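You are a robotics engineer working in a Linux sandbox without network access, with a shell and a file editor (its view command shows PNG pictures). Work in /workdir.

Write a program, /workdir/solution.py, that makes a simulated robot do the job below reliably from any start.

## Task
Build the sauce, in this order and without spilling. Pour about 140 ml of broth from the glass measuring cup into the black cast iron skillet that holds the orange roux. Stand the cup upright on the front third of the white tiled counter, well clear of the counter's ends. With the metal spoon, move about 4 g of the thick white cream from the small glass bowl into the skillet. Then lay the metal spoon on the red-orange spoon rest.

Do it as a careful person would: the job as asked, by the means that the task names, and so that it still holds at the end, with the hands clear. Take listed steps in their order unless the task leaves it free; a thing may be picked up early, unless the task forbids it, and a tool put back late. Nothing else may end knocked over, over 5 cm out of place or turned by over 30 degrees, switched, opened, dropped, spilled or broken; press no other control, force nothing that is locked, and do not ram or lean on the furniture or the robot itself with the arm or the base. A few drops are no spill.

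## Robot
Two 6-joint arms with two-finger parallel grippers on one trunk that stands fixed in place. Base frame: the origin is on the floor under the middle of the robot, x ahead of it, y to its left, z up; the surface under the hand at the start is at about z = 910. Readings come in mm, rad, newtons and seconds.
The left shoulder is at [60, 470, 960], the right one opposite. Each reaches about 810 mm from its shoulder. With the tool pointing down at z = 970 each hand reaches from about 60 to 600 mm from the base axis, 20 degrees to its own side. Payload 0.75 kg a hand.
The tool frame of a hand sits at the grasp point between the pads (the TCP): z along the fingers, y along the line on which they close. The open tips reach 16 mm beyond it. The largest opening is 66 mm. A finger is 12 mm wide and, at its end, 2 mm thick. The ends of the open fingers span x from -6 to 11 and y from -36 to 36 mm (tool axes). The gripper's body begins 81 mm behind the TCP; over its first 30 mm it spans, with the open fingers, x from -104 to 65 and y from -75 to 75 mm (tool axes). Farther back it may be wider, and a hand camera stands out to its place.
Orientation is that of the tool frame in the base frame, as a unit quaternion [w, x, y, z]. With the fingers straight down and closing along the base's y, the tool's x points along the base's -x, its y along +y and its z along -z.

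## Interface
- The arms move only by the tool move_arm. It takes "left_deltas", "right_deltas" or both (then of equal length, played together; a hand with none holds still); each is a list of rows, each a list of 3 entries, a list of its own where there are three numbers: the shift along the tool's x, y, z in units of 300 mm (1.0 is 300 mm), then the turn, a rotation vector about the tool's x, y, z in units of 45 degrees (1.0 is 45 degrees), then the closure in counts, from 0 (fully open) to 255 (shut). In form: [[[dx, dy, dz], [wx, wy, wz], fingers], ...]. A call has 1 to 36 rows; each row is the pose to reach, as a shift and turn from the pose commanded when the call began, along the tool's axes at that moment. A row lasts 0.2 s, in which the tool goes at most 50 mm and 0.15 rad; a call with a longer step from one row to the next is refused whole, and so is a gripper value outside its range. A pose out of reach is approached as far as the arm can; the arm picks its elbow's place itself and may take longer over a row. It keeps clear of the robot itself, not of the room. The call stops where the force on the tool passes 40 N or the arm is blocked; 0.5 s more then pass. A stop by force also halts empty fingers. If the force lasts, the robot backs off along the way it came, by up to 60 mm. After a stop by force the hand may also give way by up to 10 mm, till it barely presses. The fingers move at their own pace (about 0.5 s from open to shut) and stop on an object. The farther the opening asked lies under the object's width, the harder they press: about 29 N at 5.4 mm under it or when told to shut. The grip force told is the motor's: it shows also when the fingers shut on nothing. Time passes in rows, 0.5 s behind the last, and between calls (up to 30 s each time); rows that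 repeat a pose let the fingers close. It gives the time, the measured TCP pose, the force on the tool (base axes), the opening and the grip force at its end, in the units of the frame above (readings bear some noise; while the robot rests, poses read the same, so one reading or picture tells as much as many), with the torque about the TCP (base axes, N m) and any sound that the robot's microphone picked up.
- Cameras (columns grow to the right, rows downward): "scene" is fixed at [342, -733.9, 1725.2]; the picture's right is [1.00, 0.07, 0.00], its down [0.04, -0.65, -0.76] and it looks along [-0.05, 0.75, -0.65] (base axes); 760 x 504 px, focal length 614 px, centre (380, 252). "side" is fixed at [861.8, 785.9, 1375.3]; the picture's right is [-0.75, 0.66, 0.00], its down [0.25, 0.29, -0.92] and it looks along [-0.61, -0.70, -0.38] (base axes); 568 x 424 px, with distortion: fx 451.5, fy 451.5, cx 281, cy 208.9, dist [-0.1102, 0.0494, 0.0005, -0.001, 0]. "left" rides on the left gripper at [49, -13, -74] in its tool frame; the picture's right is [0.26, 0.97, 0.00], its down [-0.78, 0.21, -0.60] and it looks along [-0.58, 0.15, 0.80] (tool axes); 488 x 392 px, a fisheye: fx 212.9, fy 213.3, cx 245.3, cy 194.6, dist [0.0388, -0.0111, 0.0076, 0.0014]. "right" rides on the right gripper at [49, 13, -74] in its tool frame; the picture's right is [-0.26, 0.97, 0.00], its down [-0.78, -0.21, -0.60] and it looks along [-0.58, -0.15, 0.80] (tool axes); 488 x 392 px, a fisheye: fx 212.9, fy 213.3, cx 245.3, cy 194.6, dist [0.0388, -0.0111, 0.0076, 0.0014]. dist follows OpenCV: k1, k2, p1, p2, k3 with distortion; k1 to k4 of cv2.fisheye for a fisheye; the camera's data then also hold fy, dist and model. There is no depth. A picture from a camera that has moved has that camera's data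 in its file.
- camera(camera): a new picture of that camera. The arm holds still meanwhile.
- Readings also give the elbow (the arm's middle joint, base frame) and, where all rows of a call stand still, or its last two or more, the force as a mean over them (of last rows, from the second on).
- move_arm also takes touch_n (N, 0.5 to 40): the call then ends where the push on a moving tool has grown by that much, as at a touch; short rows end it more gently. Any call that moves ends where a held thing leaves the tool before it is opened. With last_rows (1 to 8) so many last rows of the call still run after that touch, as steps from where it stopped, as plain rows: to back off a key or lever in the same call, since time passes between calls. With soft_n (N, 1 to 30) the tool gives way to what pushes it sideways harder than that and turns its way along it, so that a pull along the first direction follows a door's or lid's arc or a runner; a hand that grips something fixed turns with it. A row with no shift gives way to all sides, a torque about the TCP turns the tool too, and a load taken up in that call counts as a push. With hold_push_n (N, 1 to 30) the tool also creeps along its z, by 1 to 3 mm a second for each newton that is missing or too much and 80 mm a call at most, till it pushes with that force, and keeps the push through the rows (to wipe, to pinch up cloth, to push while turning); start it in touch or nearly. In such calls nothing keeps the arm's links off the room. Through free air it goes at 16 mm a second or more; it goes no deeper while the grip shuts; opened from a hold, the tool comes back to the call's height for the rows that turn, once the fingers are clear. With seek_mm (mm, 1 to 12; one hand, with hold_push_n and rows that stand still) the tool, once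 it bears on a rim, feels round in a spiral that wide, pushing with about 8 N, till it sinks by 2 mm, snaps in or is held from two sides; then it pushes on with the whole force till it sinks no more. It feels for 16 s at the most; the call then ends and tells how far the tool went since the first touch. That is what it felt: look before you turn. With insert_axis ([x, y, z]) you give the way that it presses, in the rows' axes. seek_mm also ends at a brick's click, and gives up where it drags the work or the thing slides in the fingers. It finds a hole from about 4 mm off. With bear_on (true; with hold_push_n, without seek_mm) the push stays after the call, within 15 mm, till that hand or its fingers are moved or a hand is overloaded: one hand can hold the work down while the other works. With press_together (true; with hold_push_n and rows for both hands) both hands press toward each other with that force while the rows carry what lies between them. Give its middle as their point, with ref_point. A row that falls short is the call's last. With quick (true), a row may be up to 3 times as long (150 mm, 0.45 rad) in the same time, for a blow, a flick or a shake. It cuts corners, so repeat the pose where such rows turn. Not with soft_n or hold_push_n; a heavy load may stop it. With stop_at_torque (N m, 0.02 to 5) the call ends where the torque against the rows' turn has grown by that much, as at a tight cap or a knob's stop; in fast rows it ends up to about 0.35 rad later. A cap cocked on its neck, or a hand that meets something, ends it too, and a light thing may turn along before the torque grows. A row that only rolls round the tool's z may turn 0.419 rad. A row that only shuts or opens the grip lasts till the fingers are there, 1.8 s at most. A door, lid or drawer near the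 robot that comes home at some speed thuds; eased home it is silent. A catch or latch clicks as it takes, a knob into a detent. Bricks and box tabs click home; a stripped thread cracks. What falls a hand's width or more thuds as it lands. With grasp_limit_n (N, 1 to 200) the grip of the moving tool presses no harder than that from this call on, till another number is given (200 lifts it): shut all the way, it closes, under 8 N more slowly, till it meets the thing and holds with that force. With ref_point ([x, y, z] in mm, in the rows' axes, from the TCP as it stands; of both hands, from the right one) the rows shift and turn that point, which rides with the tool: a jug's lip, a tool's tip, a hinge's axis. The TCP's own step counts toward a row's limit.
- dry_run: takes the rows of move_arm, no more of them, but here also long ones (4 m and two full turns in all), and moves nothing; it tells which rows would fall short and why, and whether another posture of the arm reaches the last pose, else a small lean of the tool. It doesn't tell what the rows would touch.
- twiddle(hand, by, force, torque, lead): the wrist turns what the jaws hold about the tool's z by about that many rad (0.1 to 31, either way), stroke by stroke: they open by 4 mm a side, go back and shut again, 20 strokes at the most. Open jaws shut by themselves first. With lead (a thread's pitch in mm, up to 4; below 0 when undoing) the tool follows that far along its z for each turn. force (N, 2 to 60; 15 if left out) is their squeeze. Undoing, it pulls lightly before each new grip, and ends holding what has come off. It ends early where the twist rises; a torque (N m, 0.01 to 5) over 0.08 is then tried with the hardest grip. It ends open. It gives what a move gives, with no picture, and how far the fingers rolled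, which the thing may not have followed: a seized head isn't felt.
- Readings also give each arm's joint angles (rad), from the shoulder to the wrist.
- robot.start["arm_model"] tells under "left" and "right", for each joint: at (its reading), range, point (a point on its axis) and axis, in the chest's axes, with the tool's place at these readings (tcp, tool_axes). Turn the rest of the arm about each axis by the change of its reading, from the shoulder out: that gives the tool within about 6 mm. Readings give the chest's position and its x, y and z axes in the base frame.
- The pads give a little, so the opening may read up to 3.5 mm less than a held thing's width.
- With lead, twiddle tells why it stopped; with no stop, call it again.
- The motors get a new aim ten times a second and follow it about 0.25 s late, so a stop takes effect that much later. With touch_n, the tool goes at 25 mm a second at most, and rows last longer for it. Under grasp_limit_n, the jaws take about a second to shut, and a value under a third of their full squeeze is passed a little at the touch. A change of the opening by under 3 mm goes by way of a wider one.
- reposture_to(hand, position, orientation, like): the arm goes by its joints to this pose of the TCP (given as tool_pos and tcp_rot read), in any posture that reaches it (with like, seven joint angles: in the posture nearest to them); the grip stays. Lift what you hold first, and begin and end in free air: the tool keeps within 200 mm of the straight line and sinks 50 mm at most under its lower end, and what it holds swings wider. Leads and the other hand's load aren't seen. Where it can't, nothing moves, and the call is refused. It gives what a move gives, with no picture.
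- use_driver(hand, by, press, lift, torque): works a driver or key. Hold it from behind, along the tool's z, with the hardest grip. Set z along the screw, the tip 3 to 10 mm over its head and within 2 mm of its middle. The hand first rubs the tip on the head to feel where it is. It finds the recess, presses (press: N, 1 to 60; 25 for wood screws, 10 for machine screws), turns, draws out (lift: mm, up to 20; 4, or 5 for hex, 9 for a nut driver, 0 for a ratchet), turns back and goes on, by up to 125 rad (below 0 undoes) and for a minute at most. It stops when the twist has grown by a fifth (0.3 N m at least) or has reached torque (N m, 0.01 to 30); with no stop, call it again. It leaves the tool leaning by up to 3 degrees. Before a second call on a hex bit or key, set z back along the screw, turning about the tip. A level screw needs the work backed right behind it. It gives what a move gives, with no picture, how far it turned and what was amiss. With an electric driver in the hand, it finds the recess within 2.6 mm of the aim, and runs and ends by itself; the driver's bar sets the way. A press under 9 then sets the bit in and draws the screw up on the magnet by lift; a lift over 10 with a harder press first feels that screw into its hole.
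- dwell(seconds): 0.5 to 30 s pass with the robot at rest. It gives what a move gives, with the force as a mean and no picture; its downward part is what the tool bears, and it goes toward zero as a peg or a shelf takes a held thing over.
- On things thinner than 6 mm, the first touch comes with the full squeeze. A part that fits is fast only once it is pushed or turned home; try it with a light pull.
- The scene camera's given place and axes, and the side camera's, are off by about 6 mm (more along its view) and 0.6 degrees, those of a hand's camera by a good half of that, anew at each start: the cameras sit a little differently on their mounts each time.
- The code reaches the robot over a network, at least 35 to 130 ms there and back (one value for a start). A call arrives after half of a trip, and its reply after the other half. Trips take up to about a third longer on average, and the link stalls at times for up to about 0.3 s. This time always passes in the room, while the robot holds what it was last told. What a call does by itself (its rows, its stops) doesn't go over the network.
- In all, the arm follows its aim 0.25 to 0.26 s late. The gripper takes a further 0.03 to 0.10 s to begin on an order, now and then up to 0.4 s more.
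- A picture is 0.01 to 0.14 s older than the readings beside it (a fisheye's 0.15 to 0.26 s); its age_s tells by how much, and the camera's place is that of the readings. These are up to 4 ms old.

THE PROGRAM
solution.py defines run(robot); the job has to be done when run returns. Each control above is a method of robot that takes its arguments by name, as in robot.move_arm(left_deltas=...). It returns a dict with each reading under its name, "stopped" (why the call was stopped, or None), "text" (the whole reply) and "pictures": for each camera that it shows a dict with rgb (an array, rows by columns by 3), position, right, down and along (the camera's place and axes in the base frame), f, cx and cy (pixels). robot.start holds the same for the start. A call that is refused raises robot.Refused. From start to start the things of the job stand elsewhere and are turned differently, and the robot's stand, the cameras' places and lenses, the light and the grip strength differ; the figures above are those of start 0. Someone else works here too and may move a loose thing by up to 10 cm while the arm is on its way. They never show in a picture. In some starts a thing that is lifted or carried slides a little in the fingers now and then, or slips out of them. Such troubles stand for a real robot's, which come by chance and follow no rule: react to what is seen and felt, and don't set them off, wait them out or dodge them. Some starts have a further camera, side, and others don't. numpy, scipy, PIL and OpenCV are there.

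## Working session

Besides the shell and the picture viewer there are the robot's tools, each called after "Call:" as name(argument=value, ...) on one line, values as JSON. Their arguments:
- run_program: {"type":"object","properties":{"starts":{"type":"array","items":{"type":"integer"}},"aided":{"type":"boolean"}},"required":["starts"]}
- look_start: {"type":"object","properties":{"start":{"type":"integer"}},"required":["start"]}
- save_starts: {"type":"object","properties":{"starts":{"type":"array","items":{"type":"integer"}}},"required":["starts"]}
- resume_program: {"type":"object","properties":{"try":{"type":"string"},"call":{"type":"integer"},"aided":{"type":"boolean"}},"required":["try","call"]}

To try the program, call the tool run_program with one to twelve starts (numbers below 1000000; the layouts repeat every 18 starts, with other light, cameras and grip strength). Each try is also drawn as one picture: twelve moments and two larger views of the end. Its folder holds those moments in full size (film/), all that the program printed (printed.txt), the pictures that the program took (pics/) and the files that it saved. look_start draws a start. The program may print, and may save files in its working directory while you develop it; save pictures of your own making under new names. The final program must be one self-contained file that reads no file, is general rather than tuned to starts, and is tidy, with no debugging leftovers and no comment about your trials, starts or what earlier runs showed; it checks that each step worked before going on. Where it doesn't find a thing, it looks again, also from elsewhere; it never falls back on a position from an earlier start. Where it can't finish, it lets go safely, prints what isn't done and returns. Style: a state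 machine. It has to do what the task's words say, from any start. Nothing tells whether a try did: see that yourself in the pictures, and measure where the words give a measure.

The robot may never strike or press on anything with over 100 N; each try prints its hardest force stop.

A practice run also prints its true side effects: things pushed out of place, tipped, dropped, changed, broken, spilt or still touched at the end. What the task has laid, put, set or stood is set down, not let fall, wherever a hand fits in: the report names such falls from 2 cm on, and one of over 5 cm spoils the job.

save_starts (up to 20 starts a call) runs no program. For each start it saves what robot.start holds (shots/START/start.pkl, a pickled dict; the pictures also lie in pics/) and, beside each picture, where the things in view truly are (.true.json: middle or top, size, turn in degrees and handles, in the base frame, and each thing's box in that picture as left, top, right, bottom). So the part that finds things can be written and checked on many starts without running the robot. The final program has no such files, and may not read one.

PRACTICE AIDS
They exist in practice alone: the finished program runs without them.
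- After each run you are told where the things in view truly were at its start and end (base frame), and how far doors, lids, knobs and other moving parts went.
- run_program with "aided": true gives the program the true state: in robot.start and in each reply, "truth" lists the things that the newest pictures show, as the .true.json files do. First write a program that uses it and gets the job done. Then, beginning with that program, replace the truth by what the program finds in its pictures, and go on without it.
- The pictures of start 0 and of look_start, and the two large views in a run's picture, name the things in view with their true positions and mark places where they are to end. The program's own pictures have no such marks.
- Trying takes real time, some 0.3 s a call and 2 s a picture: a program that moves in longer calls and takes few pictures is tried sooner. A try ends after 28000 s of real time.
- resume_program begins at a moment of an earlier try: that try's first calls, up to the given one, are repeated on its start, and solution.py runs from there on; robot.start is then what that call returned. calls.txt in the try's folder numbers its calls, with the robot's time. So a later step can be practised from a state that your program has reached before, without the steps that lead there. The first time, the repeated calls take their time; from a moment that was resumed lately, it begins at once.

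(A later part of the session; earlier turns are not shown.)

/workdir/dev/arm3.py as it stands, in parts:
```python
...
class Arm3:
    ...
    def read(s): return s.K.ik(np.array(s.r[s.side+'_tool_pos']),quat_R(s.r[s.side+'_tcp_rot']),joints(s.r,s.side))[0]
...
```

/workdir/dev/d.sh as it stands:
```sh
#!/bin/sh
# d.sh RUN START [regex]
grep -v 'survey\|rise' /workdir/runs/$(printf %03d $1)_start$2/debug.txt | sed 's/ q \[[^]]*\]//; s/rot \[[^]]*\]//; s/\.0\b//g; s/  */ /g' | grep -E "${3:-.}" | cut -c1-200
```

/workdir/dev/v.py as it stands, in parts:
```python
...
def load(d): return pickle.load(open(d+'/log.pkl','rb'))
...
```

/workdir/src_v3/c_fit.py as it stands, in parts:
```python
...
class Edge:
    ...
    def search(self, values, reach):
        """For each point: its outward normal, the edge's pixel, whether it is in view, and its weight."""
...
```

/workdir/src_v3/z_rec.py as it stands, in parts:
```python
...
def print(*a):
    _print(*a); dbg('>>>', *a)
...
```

```bash
cd /workdir; for s in 3 20 101 22; do echo == $s; cat runs/043_start$s/printed.txt | cut -c1-150; dev/d.sh 43 $s '^spoon|>>>' | cut -c1-120 | head -24; done
```

```text
== 3
pinch_spoon: the left arm was stopped (stopped in row 2 (left hand): the force on the tool passed its limit at 40 N (the readings are from after the s
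3.6 g of cream are in the skillet.
The sauce is built.
wall 653 began 02:10:22
>>> pinch_spoon: the left arm was stopped (stopped in row 2 (left hand): the force on the tool passed its limit at 40 N 
spoon 0.8 3.1 [94.91 -0.84 15.94] -1.72 -2.2
spoon 0.93 3.1 [94.73 -0.8 15.18] -1.42 -2.07
spoon 0.8 3.1 [94.77 -0.83 15.29] -1.57 -1.95
spoon 0.76 3.4 [94.7 -0.78 15.27] -1.7 -1.65
spoon 0.52 3.4 [94.62 -0.55 14.57] -1.09 -2.51
spoon 0.72 3.4 [94.62 -0.82 14.78] -1.34 -2.71
>>> 3.6 g of cream are in the skillet.
spoon 0.89 3.4 [94.7 -0.9 14.82] -1.43 -2.94
spoon 0.78 3.4 [94.66 -0.77 15.25] -1.82 -2.29
>>> The sauce is built.
>>> wall 653 began 02:10:22
== 20
3.6 g of cream are in the skillet.
The sauce is built.
wall 520 began 02:10:21
spoon 0.85 3.2 [93.86 0.31 15.7 ] -1.35 5.76
spoon 0.88 3.2 [93.95 0.29 15.54] -1.15 5.89
spoon 0.84 3.2 [94.01 0.46 15.58] -1.04 5.67
spoon 0.78 3.2 [94.07 0.57 14.99] -0.71 6.03
spoon 0.79 3.2 [94. 0.53 14.22] -0.12 5.01
spoon 0.83 3.2 [94.02 0.78 14.92] -0.66 5.49
spoon 0.63 3.2 [94.13 0.42 12.3 ] 0.61 3
spoon 0.73 3.2 [93.95 0.48 14.72] -0.9 2.77
>>> 3.6 g of cream are in the skillet.
spoon 0.86 3.2 [94.01 0.44 15.3 ] -1.18 3.07
spoon 0.7 3.2 [94.02 0.48 15.4 ] -1.24 3.07
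>>> The sauce is built.
>>> wall 520 began 02:10:21
== 101
scoop: the spoon has turned in the fingers
3.7 g of cream are in the skillet.
The sauce is built.
wall 788 began 02:10:19
spoon 0.9 2.9 [94.67 -1.07 16.82] -1.84 0.09
spoon 0.15 3 [92.14 -0.1 3.28] 7.87 5.36
>>> scoop: the spoon has turned in the fingers
spoon 0.93 3 [94.38 0.89 15.86] -1.13 7.86
spoon 0.89 3 [94.15 1.04 16.17] -1.39 8.38
spoon 0.92 3 [94.25 1.25 16.55] -1.57 8.7
spoon 0.75 3 [94.29 1.25 15.88] -1.28 9.13
spoon 0.67 3 [93.92 2.31 18.34] -1.88 11.05
spoon 0.73 3.2 [93.98 2.15 17. ] -1.18 11.14
spoon 0.7 3.2 [93.97 1.98 17.28] -1.41 11.77
spoon 0.76 3.2 [94.02 2.12 16.62] -1.1 11.99
spoon 0.64 3.2 [94.33 2.28 12.73] 1.46 7.83
spoon 0.79 3.2 [94.05 1.97 15.52] -0.49 8.22
>>> 3.7 g of cream are in the skillet.
spoon 0.89 3.2 [94.15 1.92 15.12] -0.28 9.12
spoon 0.8 3.2 [94.11 1.83 15.58] -0.56 9.05
>>> The sauce is built.
>>> wall 788 began 02:10:19
== 22
pinch_spoon: the spoon has turned in the fingers
3.4 g of cream are in the skillet.
The sauce is built.
wall 1036 began 02:10:22
spoon 0.85 3.2 [90.89 0.42 -8.63] 17 -0.23
>>> pinch_spoon: the spoon has turned in the fingers
spoon 0.96 3.2 [92.89 -0.95 17.38] -2.04 -0.28
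spoon 0.96 3.2 [92.8 -0.93 17.38] -2.1 -0.41
spoon 0.91 3.2 [92.84 -0.83 17.61] -2.28 -0.36
spoon 0.88 3.2 [92.82 -0.63 17.18] -2.01 -0.58
spoon 0.9 3.2 [92.73 -0.59 17.73] -2.42 -0.57
spoon 0.88 3.2 [92.76 -0.55 16.84] -1.86 -0.86
spoon 0.95 3.2 [92.72 -0.5 17.21] -2.09 -0.85
spoon 0.86 3.5 [92.73 -0.38 16.39] -1.6 -0.66
spoon 0.92 3.5 [92.66 -0.42 16.79] -1.87 -0.69
spoon 0.86 3.5 [92.62 -0.29 16.13] -1.46 -0.74
spoon 0.89 3.5 [92.56 -0.29 16.74] -1.88 -0.42
spoon 0.88 3.5 [92.58 -0.24 15.94] -1.43 -0.29
spoon 0.79 3.5 [92.51 -0.1 16.87] -1.97 -0.5
spoon 0.84 3.5 [92.42 -0.49 16.48] -1.76 -1.17
>>> 3.4 g of cream are in the skillet.
spoon 0.89 3.5 [92.56 -0.47 15.78] -1.31 -0.71
spoon 0.83 3.5 [92.4 -0.46 16.25] -1.69 -0.72
>>> The sauce is built.
>>> wall 1036 began 02:10:22
```

```bash
cd /workdir; dev/d.sh 35 11 | sed -n 18,60p | cut -c1-170; python - <<'EOF'
import pickle
L=pickle.load(open('/workdir/runs/035_start11/log.pkl','rb'))
print([(e['n'],e['r']['right_width'],e['r']['right_gripper_force']) for e in L if 'right_width' in e['r'] and 36<e['n']<90])
EOF
```

```text
 [pic 17 call 40 right take_cup] ([377, -158, 959], -136, 0, 910)
held 0.74 [-46.15 0.44 40.49] 73.82
 #41 t=67.9 w3 r take_cup.carry_cup aim [ 338.8 -180.1 990.8] err [ -1.2 -2.9 -15.6] F [1.1, 0.9, -17.5] w 4.3 ([373, -159, 966], -136, 3, 914)
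 [pic 18 call 42 right take_cup.watch_cup] ([373, -159, 966], -136, 3, 914)
watch 0.6 4.3 [-46.18 0.32 40.22] 2.81 0.05 73.82 73.71
 #43 t=69.8 w3 r take_cup.carry_cup aim [ 338.9 -180.1 1040.5] err [-0.4 -1.1 -5.5] F [2.3, 2.4, -17.5] w 4.3 ([375, -158, 1028], -137, 1, 978)
setback 70
 #44 t=73 w9 r pour.bring_cup_over_pan aim [ 225.3 -72.6 1038.4] err [ 0.7 -0. -0.1] F [-3.7, -15.1, -12.3] w 4.3 ([261, -43, 1033], -131, 0, 984)
 [pic 19 call 45 left pour.bring_cup_over_pan.watch_pan] ([404, 408, 919], 155, 0, 910)
pan shift [1.81 0.31 0. ]
 #46 t=75.8 w22 r pour.tip_cup aim [ 221.1 -78.5 1062. ] err [-0.5 0.3 1.9] F [-6.8, -16.2, -15] w 4.3 ([255, -51, 1043], -131, 21, 974)
 [pic 20 call 47 right pour.watch_cup] ([255, -51, 1043], -131, 21, 974)
watch 0.64 4.3 [-45.7 0.3 40.7] 20.99 0.49 73.82 73.52
 #48 t=82.6 w320 r pour.tip_cup aim [ 228.3 -70.4 1083.9] err [0.7 0.9 2.1] F [-10.7, -20.6, -16.9] w 4.3 ([256, -51, 1050], -131, 44, 969)
 [pic 21 call 49 right pour.watch_cup] ([256, -51, 1050], -131, 44, 969)
watch 0.68 4.3 [-44.01 0.16 37.47] 44.95 1.03 51.44 50.88
tilted 44.93 44.41 50.88 116.74
 #50 t=84.6 w140 r pour.tip_cup aim [ 228.8 -69.7 1081.7] err [-0.1 0.4 0.1] F [-10.1, -22.2, -17.7] w 4.3 ([255, -52, 1044], -131, 47, 964)
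 [pic 22 call 51 right pour.watch_cup] ([255, -52, 1044], -131, 47, 964)
watch 0.58 4.3 [-43.99 0.17 37.32] 47.15 1.03 46.91 47.26
tilted 47.42 47.15 47.26 133.85
 #52 t=86.4 w127 r pour.tip_cup aim [ 229.1 -69.5 1081.8] err [ 0.2 -0.4 0.6] F [-11.3, -20.6, -16.4] w 4.3 ([255, -53, 1045], -131, 47, 964)
 [pic 23 call 53 right pour.watch_cup] ([255, -53, 1045], -131, 47, 964)
watch 0.64 4.3 [-43.91 0.13 37.23] 47.69 1 45.91 44.9
tilted 47.93 47.72 44.9 144.82
 #54 t=91.3 w192 r pour.tip_cup aim [ 228.2 -70.4 1027.2] err [ 0.7 -1.4 -4. ] F [6, 17.9, -1.8] w 4.3 ([265, -42, 1018], -132, 1, 968)
 #55 t=93.7 w10 r stand_cup.put_cup_down.carry_cup aim [ 293.7 -175.8 1037.3] err [-0.9 0.7 2.2] F [7, 13.5, -3.3] w 4.3 ([333, -154, 1035], -143, 1, 985)
 #56 t=95.2 w3 r stand_cup.put_cup_down.carry_cup aim [ 293.8 -175.8 987.3] err [ 1.7 -1.6 3.5] F [-0.6, 0.8, 4.5] w 4.3 ([335, -156, 986], -143, 1, 935)
 [pic 24 call 57 right stand_cup.put_cup_down.watch_cup] ([335, -156, 986], -143, 1, 935)
watch 0.66 4.3 [-44.48 -0.04 36.98] -0.75 1.08 44.9 47.03
 #58 t=96.9 w4 r stand_cup.put_cup_down.carry_cup aim [ 293.3 -176.3 969. ] err [-0.5 0.6 2.4] F [0, 1, 3.1] w 4.3 ([332, -154, 966], -143, 1, 916)
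 #59 t=98.7 w8 r stand_cup.put_cup_down.carry_cup aim [ 293.4 -176.3 953. ] err [ 2. 2.3 10.2] F [-0.5, -0.2, 13.9] w 4.3 ([334, -152, 959], -143, 2, 908)
 #60 t=100.9 w4 r stand_cup.put_cup_down aim [ 293.4 -176.3 953. ] err [ 1.9 2.3 10.1] F [0.5, 0.8, 1.7] w 32.2 ([336, -151, 959], -143, 0, 910)
 #61 t=102.5 w3 r stand_cup.put_cup_down aim [ 270. -193. 994.] err [0.5 1.4 5. ] F [2.2, 1.2, -9.7] w 32.2 ([336, -151, 959], -143, 0, 910)
 #64 t=107 w3 r check_cup aim [ 313. -140.8 1084.2] err [ 0.5 -0.6 -1.1] F [-9.1, -11.1, -9.2] w 66.1 ([336, -151, 959], -143, 0, 910)
 [pic 25 call 65 right check_cup] ([336, -151, 959], -143, 0, 910)
standing [ 342.18 -132.8 916.35] 36.65 48.54 127.82
 #66 t=110.1 w4 r take_cup aim [ 249.5 -201.7 1049.6] err [2.2 0.7 5.4] F [6, 10.7, 4.6] w 66.1 ([336, -151, 959], -143, 0, 910)
 #67 t=111.1 w4 r take_cup aim [ 249.5 -201.7 1049.6] err [-0.7 0.2 -0.4] F [4.9, 10.2, 5.7] w 66.1 ([336, -151, 959], -143, 0, 910)
 [pic 26 call 68 right take_cup] ([336, -151, 959], -143, 0, 910)
before 0.51 [-1.22 -3.71 -2.87] 0
 #69 t=112.8 w3 r take_cup aim [ 270.8 -188.7 1005.2] err [ 0.3 0.7 -0.3] F [0, 1.3, 7.1] w 31.9 ([336, -151, 959], -143, 0, 910)
 [pic 27 call 70 right take_cup] ([336, -151, 959], -143, 0, 910)
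[(38, 32.2, 0.1), (39, 4.3, 33.1), (41, 4.3, 33.0), (43, 4.3, 33.0), (44, 4.3, 33.1), (46, 4.3, 33.2), (48, 4.3, 33.2), (50, 4.3, 33.2), (52, 4.3, 33.2), (54, 4.3, 33.3), (55, 4.3, 32.8), (56, 4.3, 33.4), (58, 4.3, 33.0), (59, 4.3, 33.3), (60, 32.2, 0.0), (61, 32.2, 0.0), (62, 32.2, 0.0), (63, 66.1, 0.1), (64, 66.1, 0.0), (66, 66.1, 0.1), (67, 66.1, 0.0), (69, 31.9, 0.0), (71, 32.2, 0.5), (72, 4.1, 33.0), (74, 4.1, 33.2), (76, 4.1, 32.8), (77, 4.3, 33.1), (79, 4.3, 32.6), (81, 4.3, 33.3), (83, 4.6, 33.1), (84, 4.6, 33.2), (85, 4.6, 32.9), (87, 4.6, 33.3), (88, 4.6, 32.8), (89, 32.5, 0.1)]
```

```bash
cd /workdir; cat dev/snap.py src/z_res.py; cat src/x3.py | head -50; ls dev/snaps; sed -n 1,60p dev/fake2.py
```

```text
"""snap.py RUN START CALL : job state after that call, for resume_program"""
import sys,os,pickle,types,numpy as np
run,st,call=int(sys.argv[1]),int(sys.argv[2]),int(sys.argv[3])
d=f'/workdir/runs/{run:03d}_start{st}'
src=open(d+'/solution.py').read().split('# ================================================================ development wrapper')[0]
m=types.ModuleType('old'); m.dbg=lambda *a:None; exec(compile(src,'old','exec'),m.__dict__)
L=pickle.load(open(d+'/log.pkl','rb'))
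class Stop(BaseException): pass
class Rep:
    class Refused(Exception): pass
    def __init__(s): s.start=pickle.load(open(d+'/start.pkl','rb')); s.n=0
    def __getattr__(s,name):
        def f(**kw):
            if s.n==call: raise Stop
            e=L[s.n]; assert e['kind']==name,(s.n,name,e['kind']); s.n+=1; return e['r']
        return f
r=Rep(); j=m.Job(r)
try: j.run()
except Stop: pass
def enc(v):
    return ('POSE',v.pos,v.rot) if isinstance(v,m.Pose) else v
out=dict(start=r.start,job={k:enc(v) for k,v in j.__dict__.items() if k not in('robot','left','right')},arms={})
for a in (j.left,j.right):
    o={k:enc(v) for k,v in a.__dict__.items() if k not in('robot','chain')}; o['aim']=a.reading()+a.offsets; o['limits']=(a.chain.low,a.chain.high); out['arms'][a.side]=o
T={}
for e in L[:call]:
    for t in e['r'].get('truth') or []: T[t['name']]=t
out['truth']=T; out['time']=[e['r']['time'] for e in L[:call] if 'time' in e['r']][-1]; out['text']=L[call-1]['r']['text']
os.makedirs('/workdir/dev/snaps',exist_ok=True)
pickle.dump(out,open(f"/workdir/dev/snaps/{run}_{st}_{call}.pkl",'wb')); print('saved',out['time'],L[call-1]['tag'],L[call-1]['kind'])


def resumed(robot):
    import glob
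    S = [_pickle.load(open(f, 'rb')) for f in glob.glob('/workdir/dev/snaps/*.pkl')]
    s = min(S, key=lambda s: abs(s['time'] - robot.start['time']))
    print('snapshot', s['time'], robot.start.get('time'))
    dec = lambda v: Pose(v[1], v[2]) if isinstance(v, tuple) and len(v) == 3 and isinstance(v[0], str) and v[0] == 'POSE' else v
    now, robot.start = robot.start, s['start']
    job = Job(robot)
    job.__dict__.update({k: dec(v) for k, v in s['job'].items()})
    for a in (job.left, job.right):
        o = dict(s['arms'][a.side]); a.chain.low, a.chain.high = o.pop('limits')
        a.__dict__.update({k: dec(v) for k, v in o.items()})
    TRUTH.update({k: v for k, v in s['truth'].items() if k in _NAMES})
    global START
    START = s['start']
    return job
def _run(robot):
    experiment(resumed(robot))


VARIANTS = [(60, 34), (60, 39), (60, 45), (57, 34), (57, 39), (57, 45), (54, 36), (54, 42), (54, 48), (51, 42), (51, 48)]
def experiment(self):
    arm = self.right
    def true_cup():
        t = TRUTH['measuring cup']; y = t['yaw'] + 180
        return standing(np.array(t['centre'][:2]) + 17 * heading(y)[:2], y)
    err = self.cup.pos - true_cup().pos
    print('err', err)
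    first = True
    for pitch, z in VARIANTS:
        c = true_cup().shifted(err)
        G = Pose.placing(FINGERTIP, [-(37.5 + 0.108 * z + 5.3 * np.sin(np.radians(pitch))) + 6, 0, z], tool_axes(0, pitch, 180))
        grasp = lambda s, back=0: c @ Pose.about(CUP_BAR, attitude(s)) @ G @ Pose([0, 0, -back])
        for s in range(0, 30):
            qs = [arm.solve(grasp(s, b), 0.05) for b in (0, 45)]
            if all(q is not None and q[5] > 0 for q in qs): break
        arm.grip = 130
        if first: arm.go(grasp(s, 100)); first = False
        arm.go(grasp(s, 45)); arm.settle(2)
        arm.go(grasp(s), step=12, learn=False)
        arm.grip = SHUT; arm.send([arm.commanded] * 6, grasp_limit_n=200)
        arm.look()
        out = [f'p{pitch} z{z} s{s} tip {np.round(true_cup().shifted(err).inverse()(arm.pose()(FINGERTIP)), 1)} w{arm.width()} F{arm.reply["right_gripper_force"]}']
        home = arm.goal()
        arm.go(home.shifted(28 * UP), step=10, learn=False)
        for limit in (200, 13, 8, 5, 3):
            arm.send([arm.commanded] * 4, grasp_limit_n=limit)
            t = TRUTH['measuring cup']
            out.append(f"{limit}:{t['tilt']}/{arm.width()}")
            if t['tilt'] >= 9: break
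        print(' '.join(out))
        arm.go(home.shifted(-5 * heading(c.yaw)), step=10, learn=False)
        arm.grip = 130; arm.send([arm.commanded] * 4, grasp_limit_n=200)
        arm.go(arm.goal() @ Pose([0, 0, -45]))
26_12_101.pkl
26_9_32.pkl
31_16_83.pkl
31_3_41.pkl
import sys,os,time; sys.path.insert(0,'/workdir'); sys.path.insert(0,'/workdir/dev')
from fake import Fake,np
os.chdir('/tmp'); import solution as C
def go(n,seed=None):
    R=Fake(n); T={t['name']:t for t in R.start['truth']}; R.r['text']='time'
    def tp(n):
        t=T[n]; c=np.array(t['centre'][:2]); y=t['yaw']
        if n=='measuring cup': y+=180; c=c+17*C.heading(y)[:2]
        if n=='cast iron skillet': c=c-66*C.heading(y)[:2]
        if n=='spoon rest': y+=90
        return C.standing(c,y)
    N={'skillet':'cast iron skillet','bowl of cream':'prep bowl'}; W={k:tp(k) for k in('measuring cup','cast iron skillet','spoon','spoon rest','prep bowl')}; S={'level':73.2}
    roll=yaw=0; g=np.random.default_rng(seed)
    if seed is not None:
        roll,yaw=g.choice([-17,0,17]),g.uniform(-5,5)
        for _ in range(500):
            sp=C.standing(W['spoon'].pos+g.uniform(40,100)*C.heading(g.uniform(0,360)),W['spoon'].yaw+g.uniform(-15,15) if seed%2 else g.uniform(0,360))
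            dr=[(W['prep bowl'].pos,48,45),(W['cast iron skillet'].pos,125,52)]+[(W['spoon rest']([x,0,0]),r,20) for x,r in C.REST_DRUMS]
            if C.clearance(sp(C.SPOON_BODY),dr)>0 and W['prep bowl'].pos[0]-150<sp.pos[0]<W['prep bowl'].pos[0]+100: break
        W['spoon']=sp
    def sight(s,v,g=None,e=0):
        k=N.get(s.name,s.name); j=C.JOBS[0]
        if k=="spoon's head": return C.Sighting(1,g,1)
        if k=='spoon' and j.spoon is not None: return C.Sighting(1,j.spoon,1)
        if k=='measuring cup' and j.first_level and j.level<70: return C.Sighting(1,j.cup,1)
        return C.Sighting(1,W[k],1)
    C.Shape.sight=C.Shape.fit=sight; C.Arm.calibrate=lambda s,v:None
    C.place_for_cup=lambda v,c,p:c.pos-[20,0,0]; C.measure_standing_cup=lambda v,g,l:(g,73.2 if l==70 else l)
    C.measure_held_cup=lambda v,h,l,ls,p,sp:C.HeldCup(1,1,h,l); C.measure_held_spoon=lambda v,h,sp:(C.SPOON_GRASP.inverse()@C.Pose.about(C.SPOON_PINCH,C.attitude(yaw,0,roll)),1)
    C.cream_on_spoon=lambda v,h:0. if 'empty' in C.LOG[-1]['tag'] else 4.
    C.Arm.width=lambda s:4.5 if s.side=='right' else 3.2
    out=[]; C.print=lambda *a:out.append(' '.join(map(str,a))); t=time.time()
    C.LOG.clear(); C._run(C.Recorder(R)); j=C.JOBS[0]
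    pull=any('pull' in e['tag'] for e in C.LOG)
    print(n,seed,np.round(W['spoon'].pos[:2]),round(W['spoon'].yaw),'roll',roll,'pull' if pull else '','time',round(R.r['time']),'calls',len(C.LOG),'cpu',round(time.time()-t),[o for o in out if ':' in o])
if sys.argv[1:2]==['r']:
    for s in range(int(sys.argv[2]),int(sys.argv[3])): go(s%18,s+s//18)
else:
    for n in (map(int,sys.argv[1:]) if sys.argv[1:] else range(18)): go(n)
```

```bash
cd /workdir; cat > dev/t61.py <<'EOF'
import glob,re,pickle,numpy as np
for f in sorted(glob.glob('runs/0[34][0169]*/debug.txt')):
    s=open(f).read()
    a=re.search(r'^pan \[([^\]]*)\] \[([^\]]*)\]',s,re.M); b=re.search(r'^standing \[([^\]]*)\]',s,re.M); c=re.search(r'right check_cup\] \(\[([^\]]*)\]',s)
    sh=re.findall(r'^pan shift \[([^\]]*)\]',s,re.M)
    if not(a and b and c): continue
    v=lambda t:np.array([float(x) for x in t.replace(',',' ').split()])
    cup=v(c.group(1))+[12,12,-49]; pan=cup+[-20.3,209.7,0]
    print(f.split('/')[1],'pan',np.round(v(a.group(1))-pan,1),'cup',np.round(v(b.group(1))-cup,1),'rel',np.round(v(a.group(1))-pan-v(b.group(1))+cup,1),[np.round(v(x)[:2],1).tolist() for x in sh[:2]])
EOF
python dev/t61.py; cat dev/fake.py
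```

```text
031_start1 pan [-11.1   1.1  -0.3] cup [-8.1  3.5  2.5] rel [-3.1 -2.4 -2.8] [[2.1, -0.6]]
031_start12 pan [-4.4  1.7  1.1] cup [-2.9  3.8  1.4] rel [-1.5 -2.1 -0.3] [[1.7, -0.2]]
031_start16 pan [-8.8  5.7  3.1] cup [-4.3  6.4  3.3] rel [-4.5 -0.8 -0.1] [[0.1, 2.6]]
031_start3 pan [ 7.8 -2.7  0.4] cup [10.3 -1.2  2. ] rel [-2.5 -1.4 -1.6] []
031_start5 pan [-4.2 -2.2 -0.2] cup [-2.4 -0.6  0.3] rel [-1.8 -1.6 -0.5] [[-0.0, 1.9]]
031_start9 pan [-17.    0.6   7. ] cup [-12.7   2.9   6.1] rel [-4.3 -2.3  0.9] [[1.5, 0.5]]
036_start10 pan [-1.4 -5.7  4.6] cup [-0.8 -5.6  3.2] rel [-0.6 -0.   1.4] [[-0.3, 2.8]]
036_start14 pan [-7.1  0.6  2.6] cup [-4.1  2.1  1.5] rel [-3.1 -1.5  1.2] [[1.5, 0.2], [0.7, 0.2]]
036_start19 pan [-13.2   3.3   1.7] cup [-9.2  5.3  3.1] rel [-4.  -2.  -1.4] [[2.2, -0.4]]
036_start21 pan [17.2 -8.8  1.2] cup [14.9 -8.7  1.1] rel [ 2.3 -0.2  0.1] [[-0.9, 2.6]]
036_start22 pan [-14.6   5.6   4.7] cup [-9.1  7.2  4.1] rel [-5.6 -1.6  0.6] [[2.0, -0.3]]
036_start23 pan [-5.7 -1.2  0.3] cup [-3.9 -0.1  0.5] rel [-1.8 -1.1 -0.2] [[0.5, 1.6]]
036_start26 pan [-13.6   0.6   3.6] cup [-10.2   2.2   4.5] rel [-3.4 -1.5 -1. ] [[1.3, -0.4]]
036_start30 pan [-8.5  2.7 -0.2] cup [-5.4  4.6  0.2] rel [-3.1 -1.8 -0.4] [[1.6, 0.3]]
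039_start10 pan [-1.6 -6.   4. ] cup [-1.3 -5.9  2.8] rel [-0.3 -0.1  1.2] [[-1.3, 3.0]]
039_start12 pan [-6.4  2.5  1.7] cup [-4.2  5.1  1. ] rel [-2.2 -2.6  0.7] [[1.5, -0.2]]
039_start14 pan [-4.  -0.2  3.2] cup [-2.1  0.7  1.2] rel [-1.9 -0.9  2. ] [[1.2, 0.3]]
039_start15 pan [-7.6  1.5  4.7] cup [-3.6  3.   5. ] rel [-4.  -1.5 -0.3] [[1.7, -0.6]]
039_start18 pan [-19.5   0.1   2.5] cup [-15.6   1.8   3.2] rel [-3.9 -1.7 -0.7] [[1.0, 0.0]]
039_start2 pan [-14.6   2.9   6.9] cup [-7.4  5.3  6. ] rel [-7.3 -2.4  0.9] [[1.0, 0.4]]
039_start21 pan [10.1 -4.1 -0.4] cup [11.1 -2.6  0.8] rel [-1.  -1.6 -1.1] [[-0.8, 2.4]]
039_start22 pan [-5.1  1.   1.8] cup [-3.7  1.4  0.7] rel [-1.4 -0.4  1.1] [[2.5, 0.3]]
039_start25 pan [-4.2 -5.5  5.7] cup [-3.2 -5.6  4.7] rel [-1.1  0.1  1. ] [[1.5, 0.3]]
039_start26 pan [-11.1  -0.6   1.1] cup [-8.6  0.9  2.3] rel [-2.6 -1.5 -1.2] [[2.0, -0.1]]
039_start27 pan [-13.3  -0.2   7.6] cup [-10.4   1.5   6.3] rel [-2.9 -1.7  1.3] [[0.6, -0.8]]
039_start30 pan [-6.6  2.5  1.7] cup [-4.1  4.2  1.1] rel [-2.4 -1.7  0.5] [[1.9, 0.0]]
040_start10 pan [-0.2 -5.2  5.2] cup [-0.4 -5.8  2.9] rel [0.2 0.7 2.3] [[0.1, 2.6]]
040_start14 pan [-5.2 -0.1  1.7] cup [-2.8  1.2  0.6] rel [-2.4 -1.3  1.1] [[1.1, 0.5]]
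040_start2 pan [ 2.6 -2.3  3.2] cup [ 3.2 -1.   1.5] rel [-0.6 -1.2  1.7] [[1.7, -0.2]]
040_start21 pan [ 9.  -2.3  1.6] cup [10.7 -1.   2.2] rel [-1.7 -1.3 -0.6] [[-1.3, 3.1]]
040_start22 pan [-5.2 -0.4  0.8] cup [-4.4  0.1  0.9] rel [-0.8 -0.5 -0.1] [[1.3, -0.0]]
040_start26 pan [-13.1   0.    5. ] cup [-10.2   2.1   5.4] rel [-2.9 -2.  -0.3] [[1.4, -0.2]]
040_start30 pan [-9.5  3.6 -0.9] cup [-6.1  5.6 -0.2] rel [-3.4 -1.9 -0.7] [[1.8, -0.0]]
041_start100 pan [ 0.6 -5.9  3.4] cup [ 0.4 -6.2  1.3] rel [0.2 0.2 2.1] [[-0.8, 3.5]]
041_start101 pan [-13.8   0.7   3.5] cup [-9.1  3.7  4.5] rel [-4.7 -2.9 -0.9] [[1.8, 0.2]]
041_start102 pan [-8.   4.3  2.1] cup [-4.3  5.3  1.8] rel [-3.7 -1.   0.4] [[1.6, -0.4]]
041_start103 pan [7.4 1.  2.8] cup [9.2 2.5 1.1] rel [-1.8 -1.5  1.6] [[0.8, -0.0]]
041_start104 pan [-7.3 -0.9  3.4] cup [-4.7  0.4  2.5] rel [-2.6 -1.3  0.9] [[0.2, 0.2]]
041_start105 pan [-1.1 -2.7 -0.2] cup [ 0.1 -0.8  0.8] rel [-1.3 -1.9 -1. ] [[1.2, 0.4]]
041_start106 pan [-7.5  3.6 -0.5] cup [-4.1  5.3  1.8] rel [-3.4 -1.8 -2.3] [[-0.4, 2.6]]
041_start22 pan [-12.1   5.2   5.3] cup [-7.5  6.   4. ] rel [-4.6 -0.8  1.3] [[2.0, 0.3]]
from lib import *
class Fake:
    """kinematic stand-in to catch errors before a real run"""
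    class Refused(Exception): pass
    def __init__(s,n=7):
        s.n=n
        s.start=pickle.load(open(f'/workdir/shots/{n}/start.pkl','rb')); import glob
        T={}
        for f in glob.glob(f'/workdir/shots/{n}/pics/*.true.json'):
            for t in json.load(open(f))['things']: T[t['name']]=t
        s.start['truth']=list(T.values()); s.r=dict(s.start); s.K={h:Kin(s.start,h) for h in('left','right')}; s.r['stopped']=None; s.r['text']='time'; s.r['time']=0
    def move_arm(s,quick=False,**kw):
        s.r=dict(s.r)
        for h in s.K:
            rows=kw.get(h+'_deltas')
            if not rows: continue
            assert len(rows)<=36
            p0,R0=np.array(s.r[h+'_tool_pos']),quat_R(s.r[h+'_tcp_rot']); q=joints(s.r,h); pp,RR=p0,R0
            for d,w,g in rows:
                p,R=p0+R0@np.array(d)*300,R0@rv(np.array(w)*np.pi/4); k=3 if quick else 1
                assert np.linalg.norm(p-pp)<50*k and np.linalg.norm(logR(R.T@RR))<.15*k,(p-pp,logR(R.T@RR))
                pp,RR=p,R; q,e=s.K[h].ik(p,R,q)
                if e>2e-3: print('FAKE unreachable',p,np.round(q,2))
            s.r[h+'_tool_pos']=p.tolist(); s.r[h+'_tcp_rot']=R_quat(R); s.r[h+'_joint angles']=np.insert(q,2,0).tolist(); n=len(rows)
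        s.r['time']=round(s.r['time']+.2*n+.6,1); return s.r
    def dwell(s,seconds): s.r['time']+=seconds; return s.r
    def camera(s,camera): return {'pictures':s.start['pictures'],'truth':s.start['truth']}
if __name__=='__main__':
    import sys; sys.path.insert(0,'/workdir'); os.chdir('/tmp'); import solution; solution.run(Fake(int(sys.argv[1])))
```

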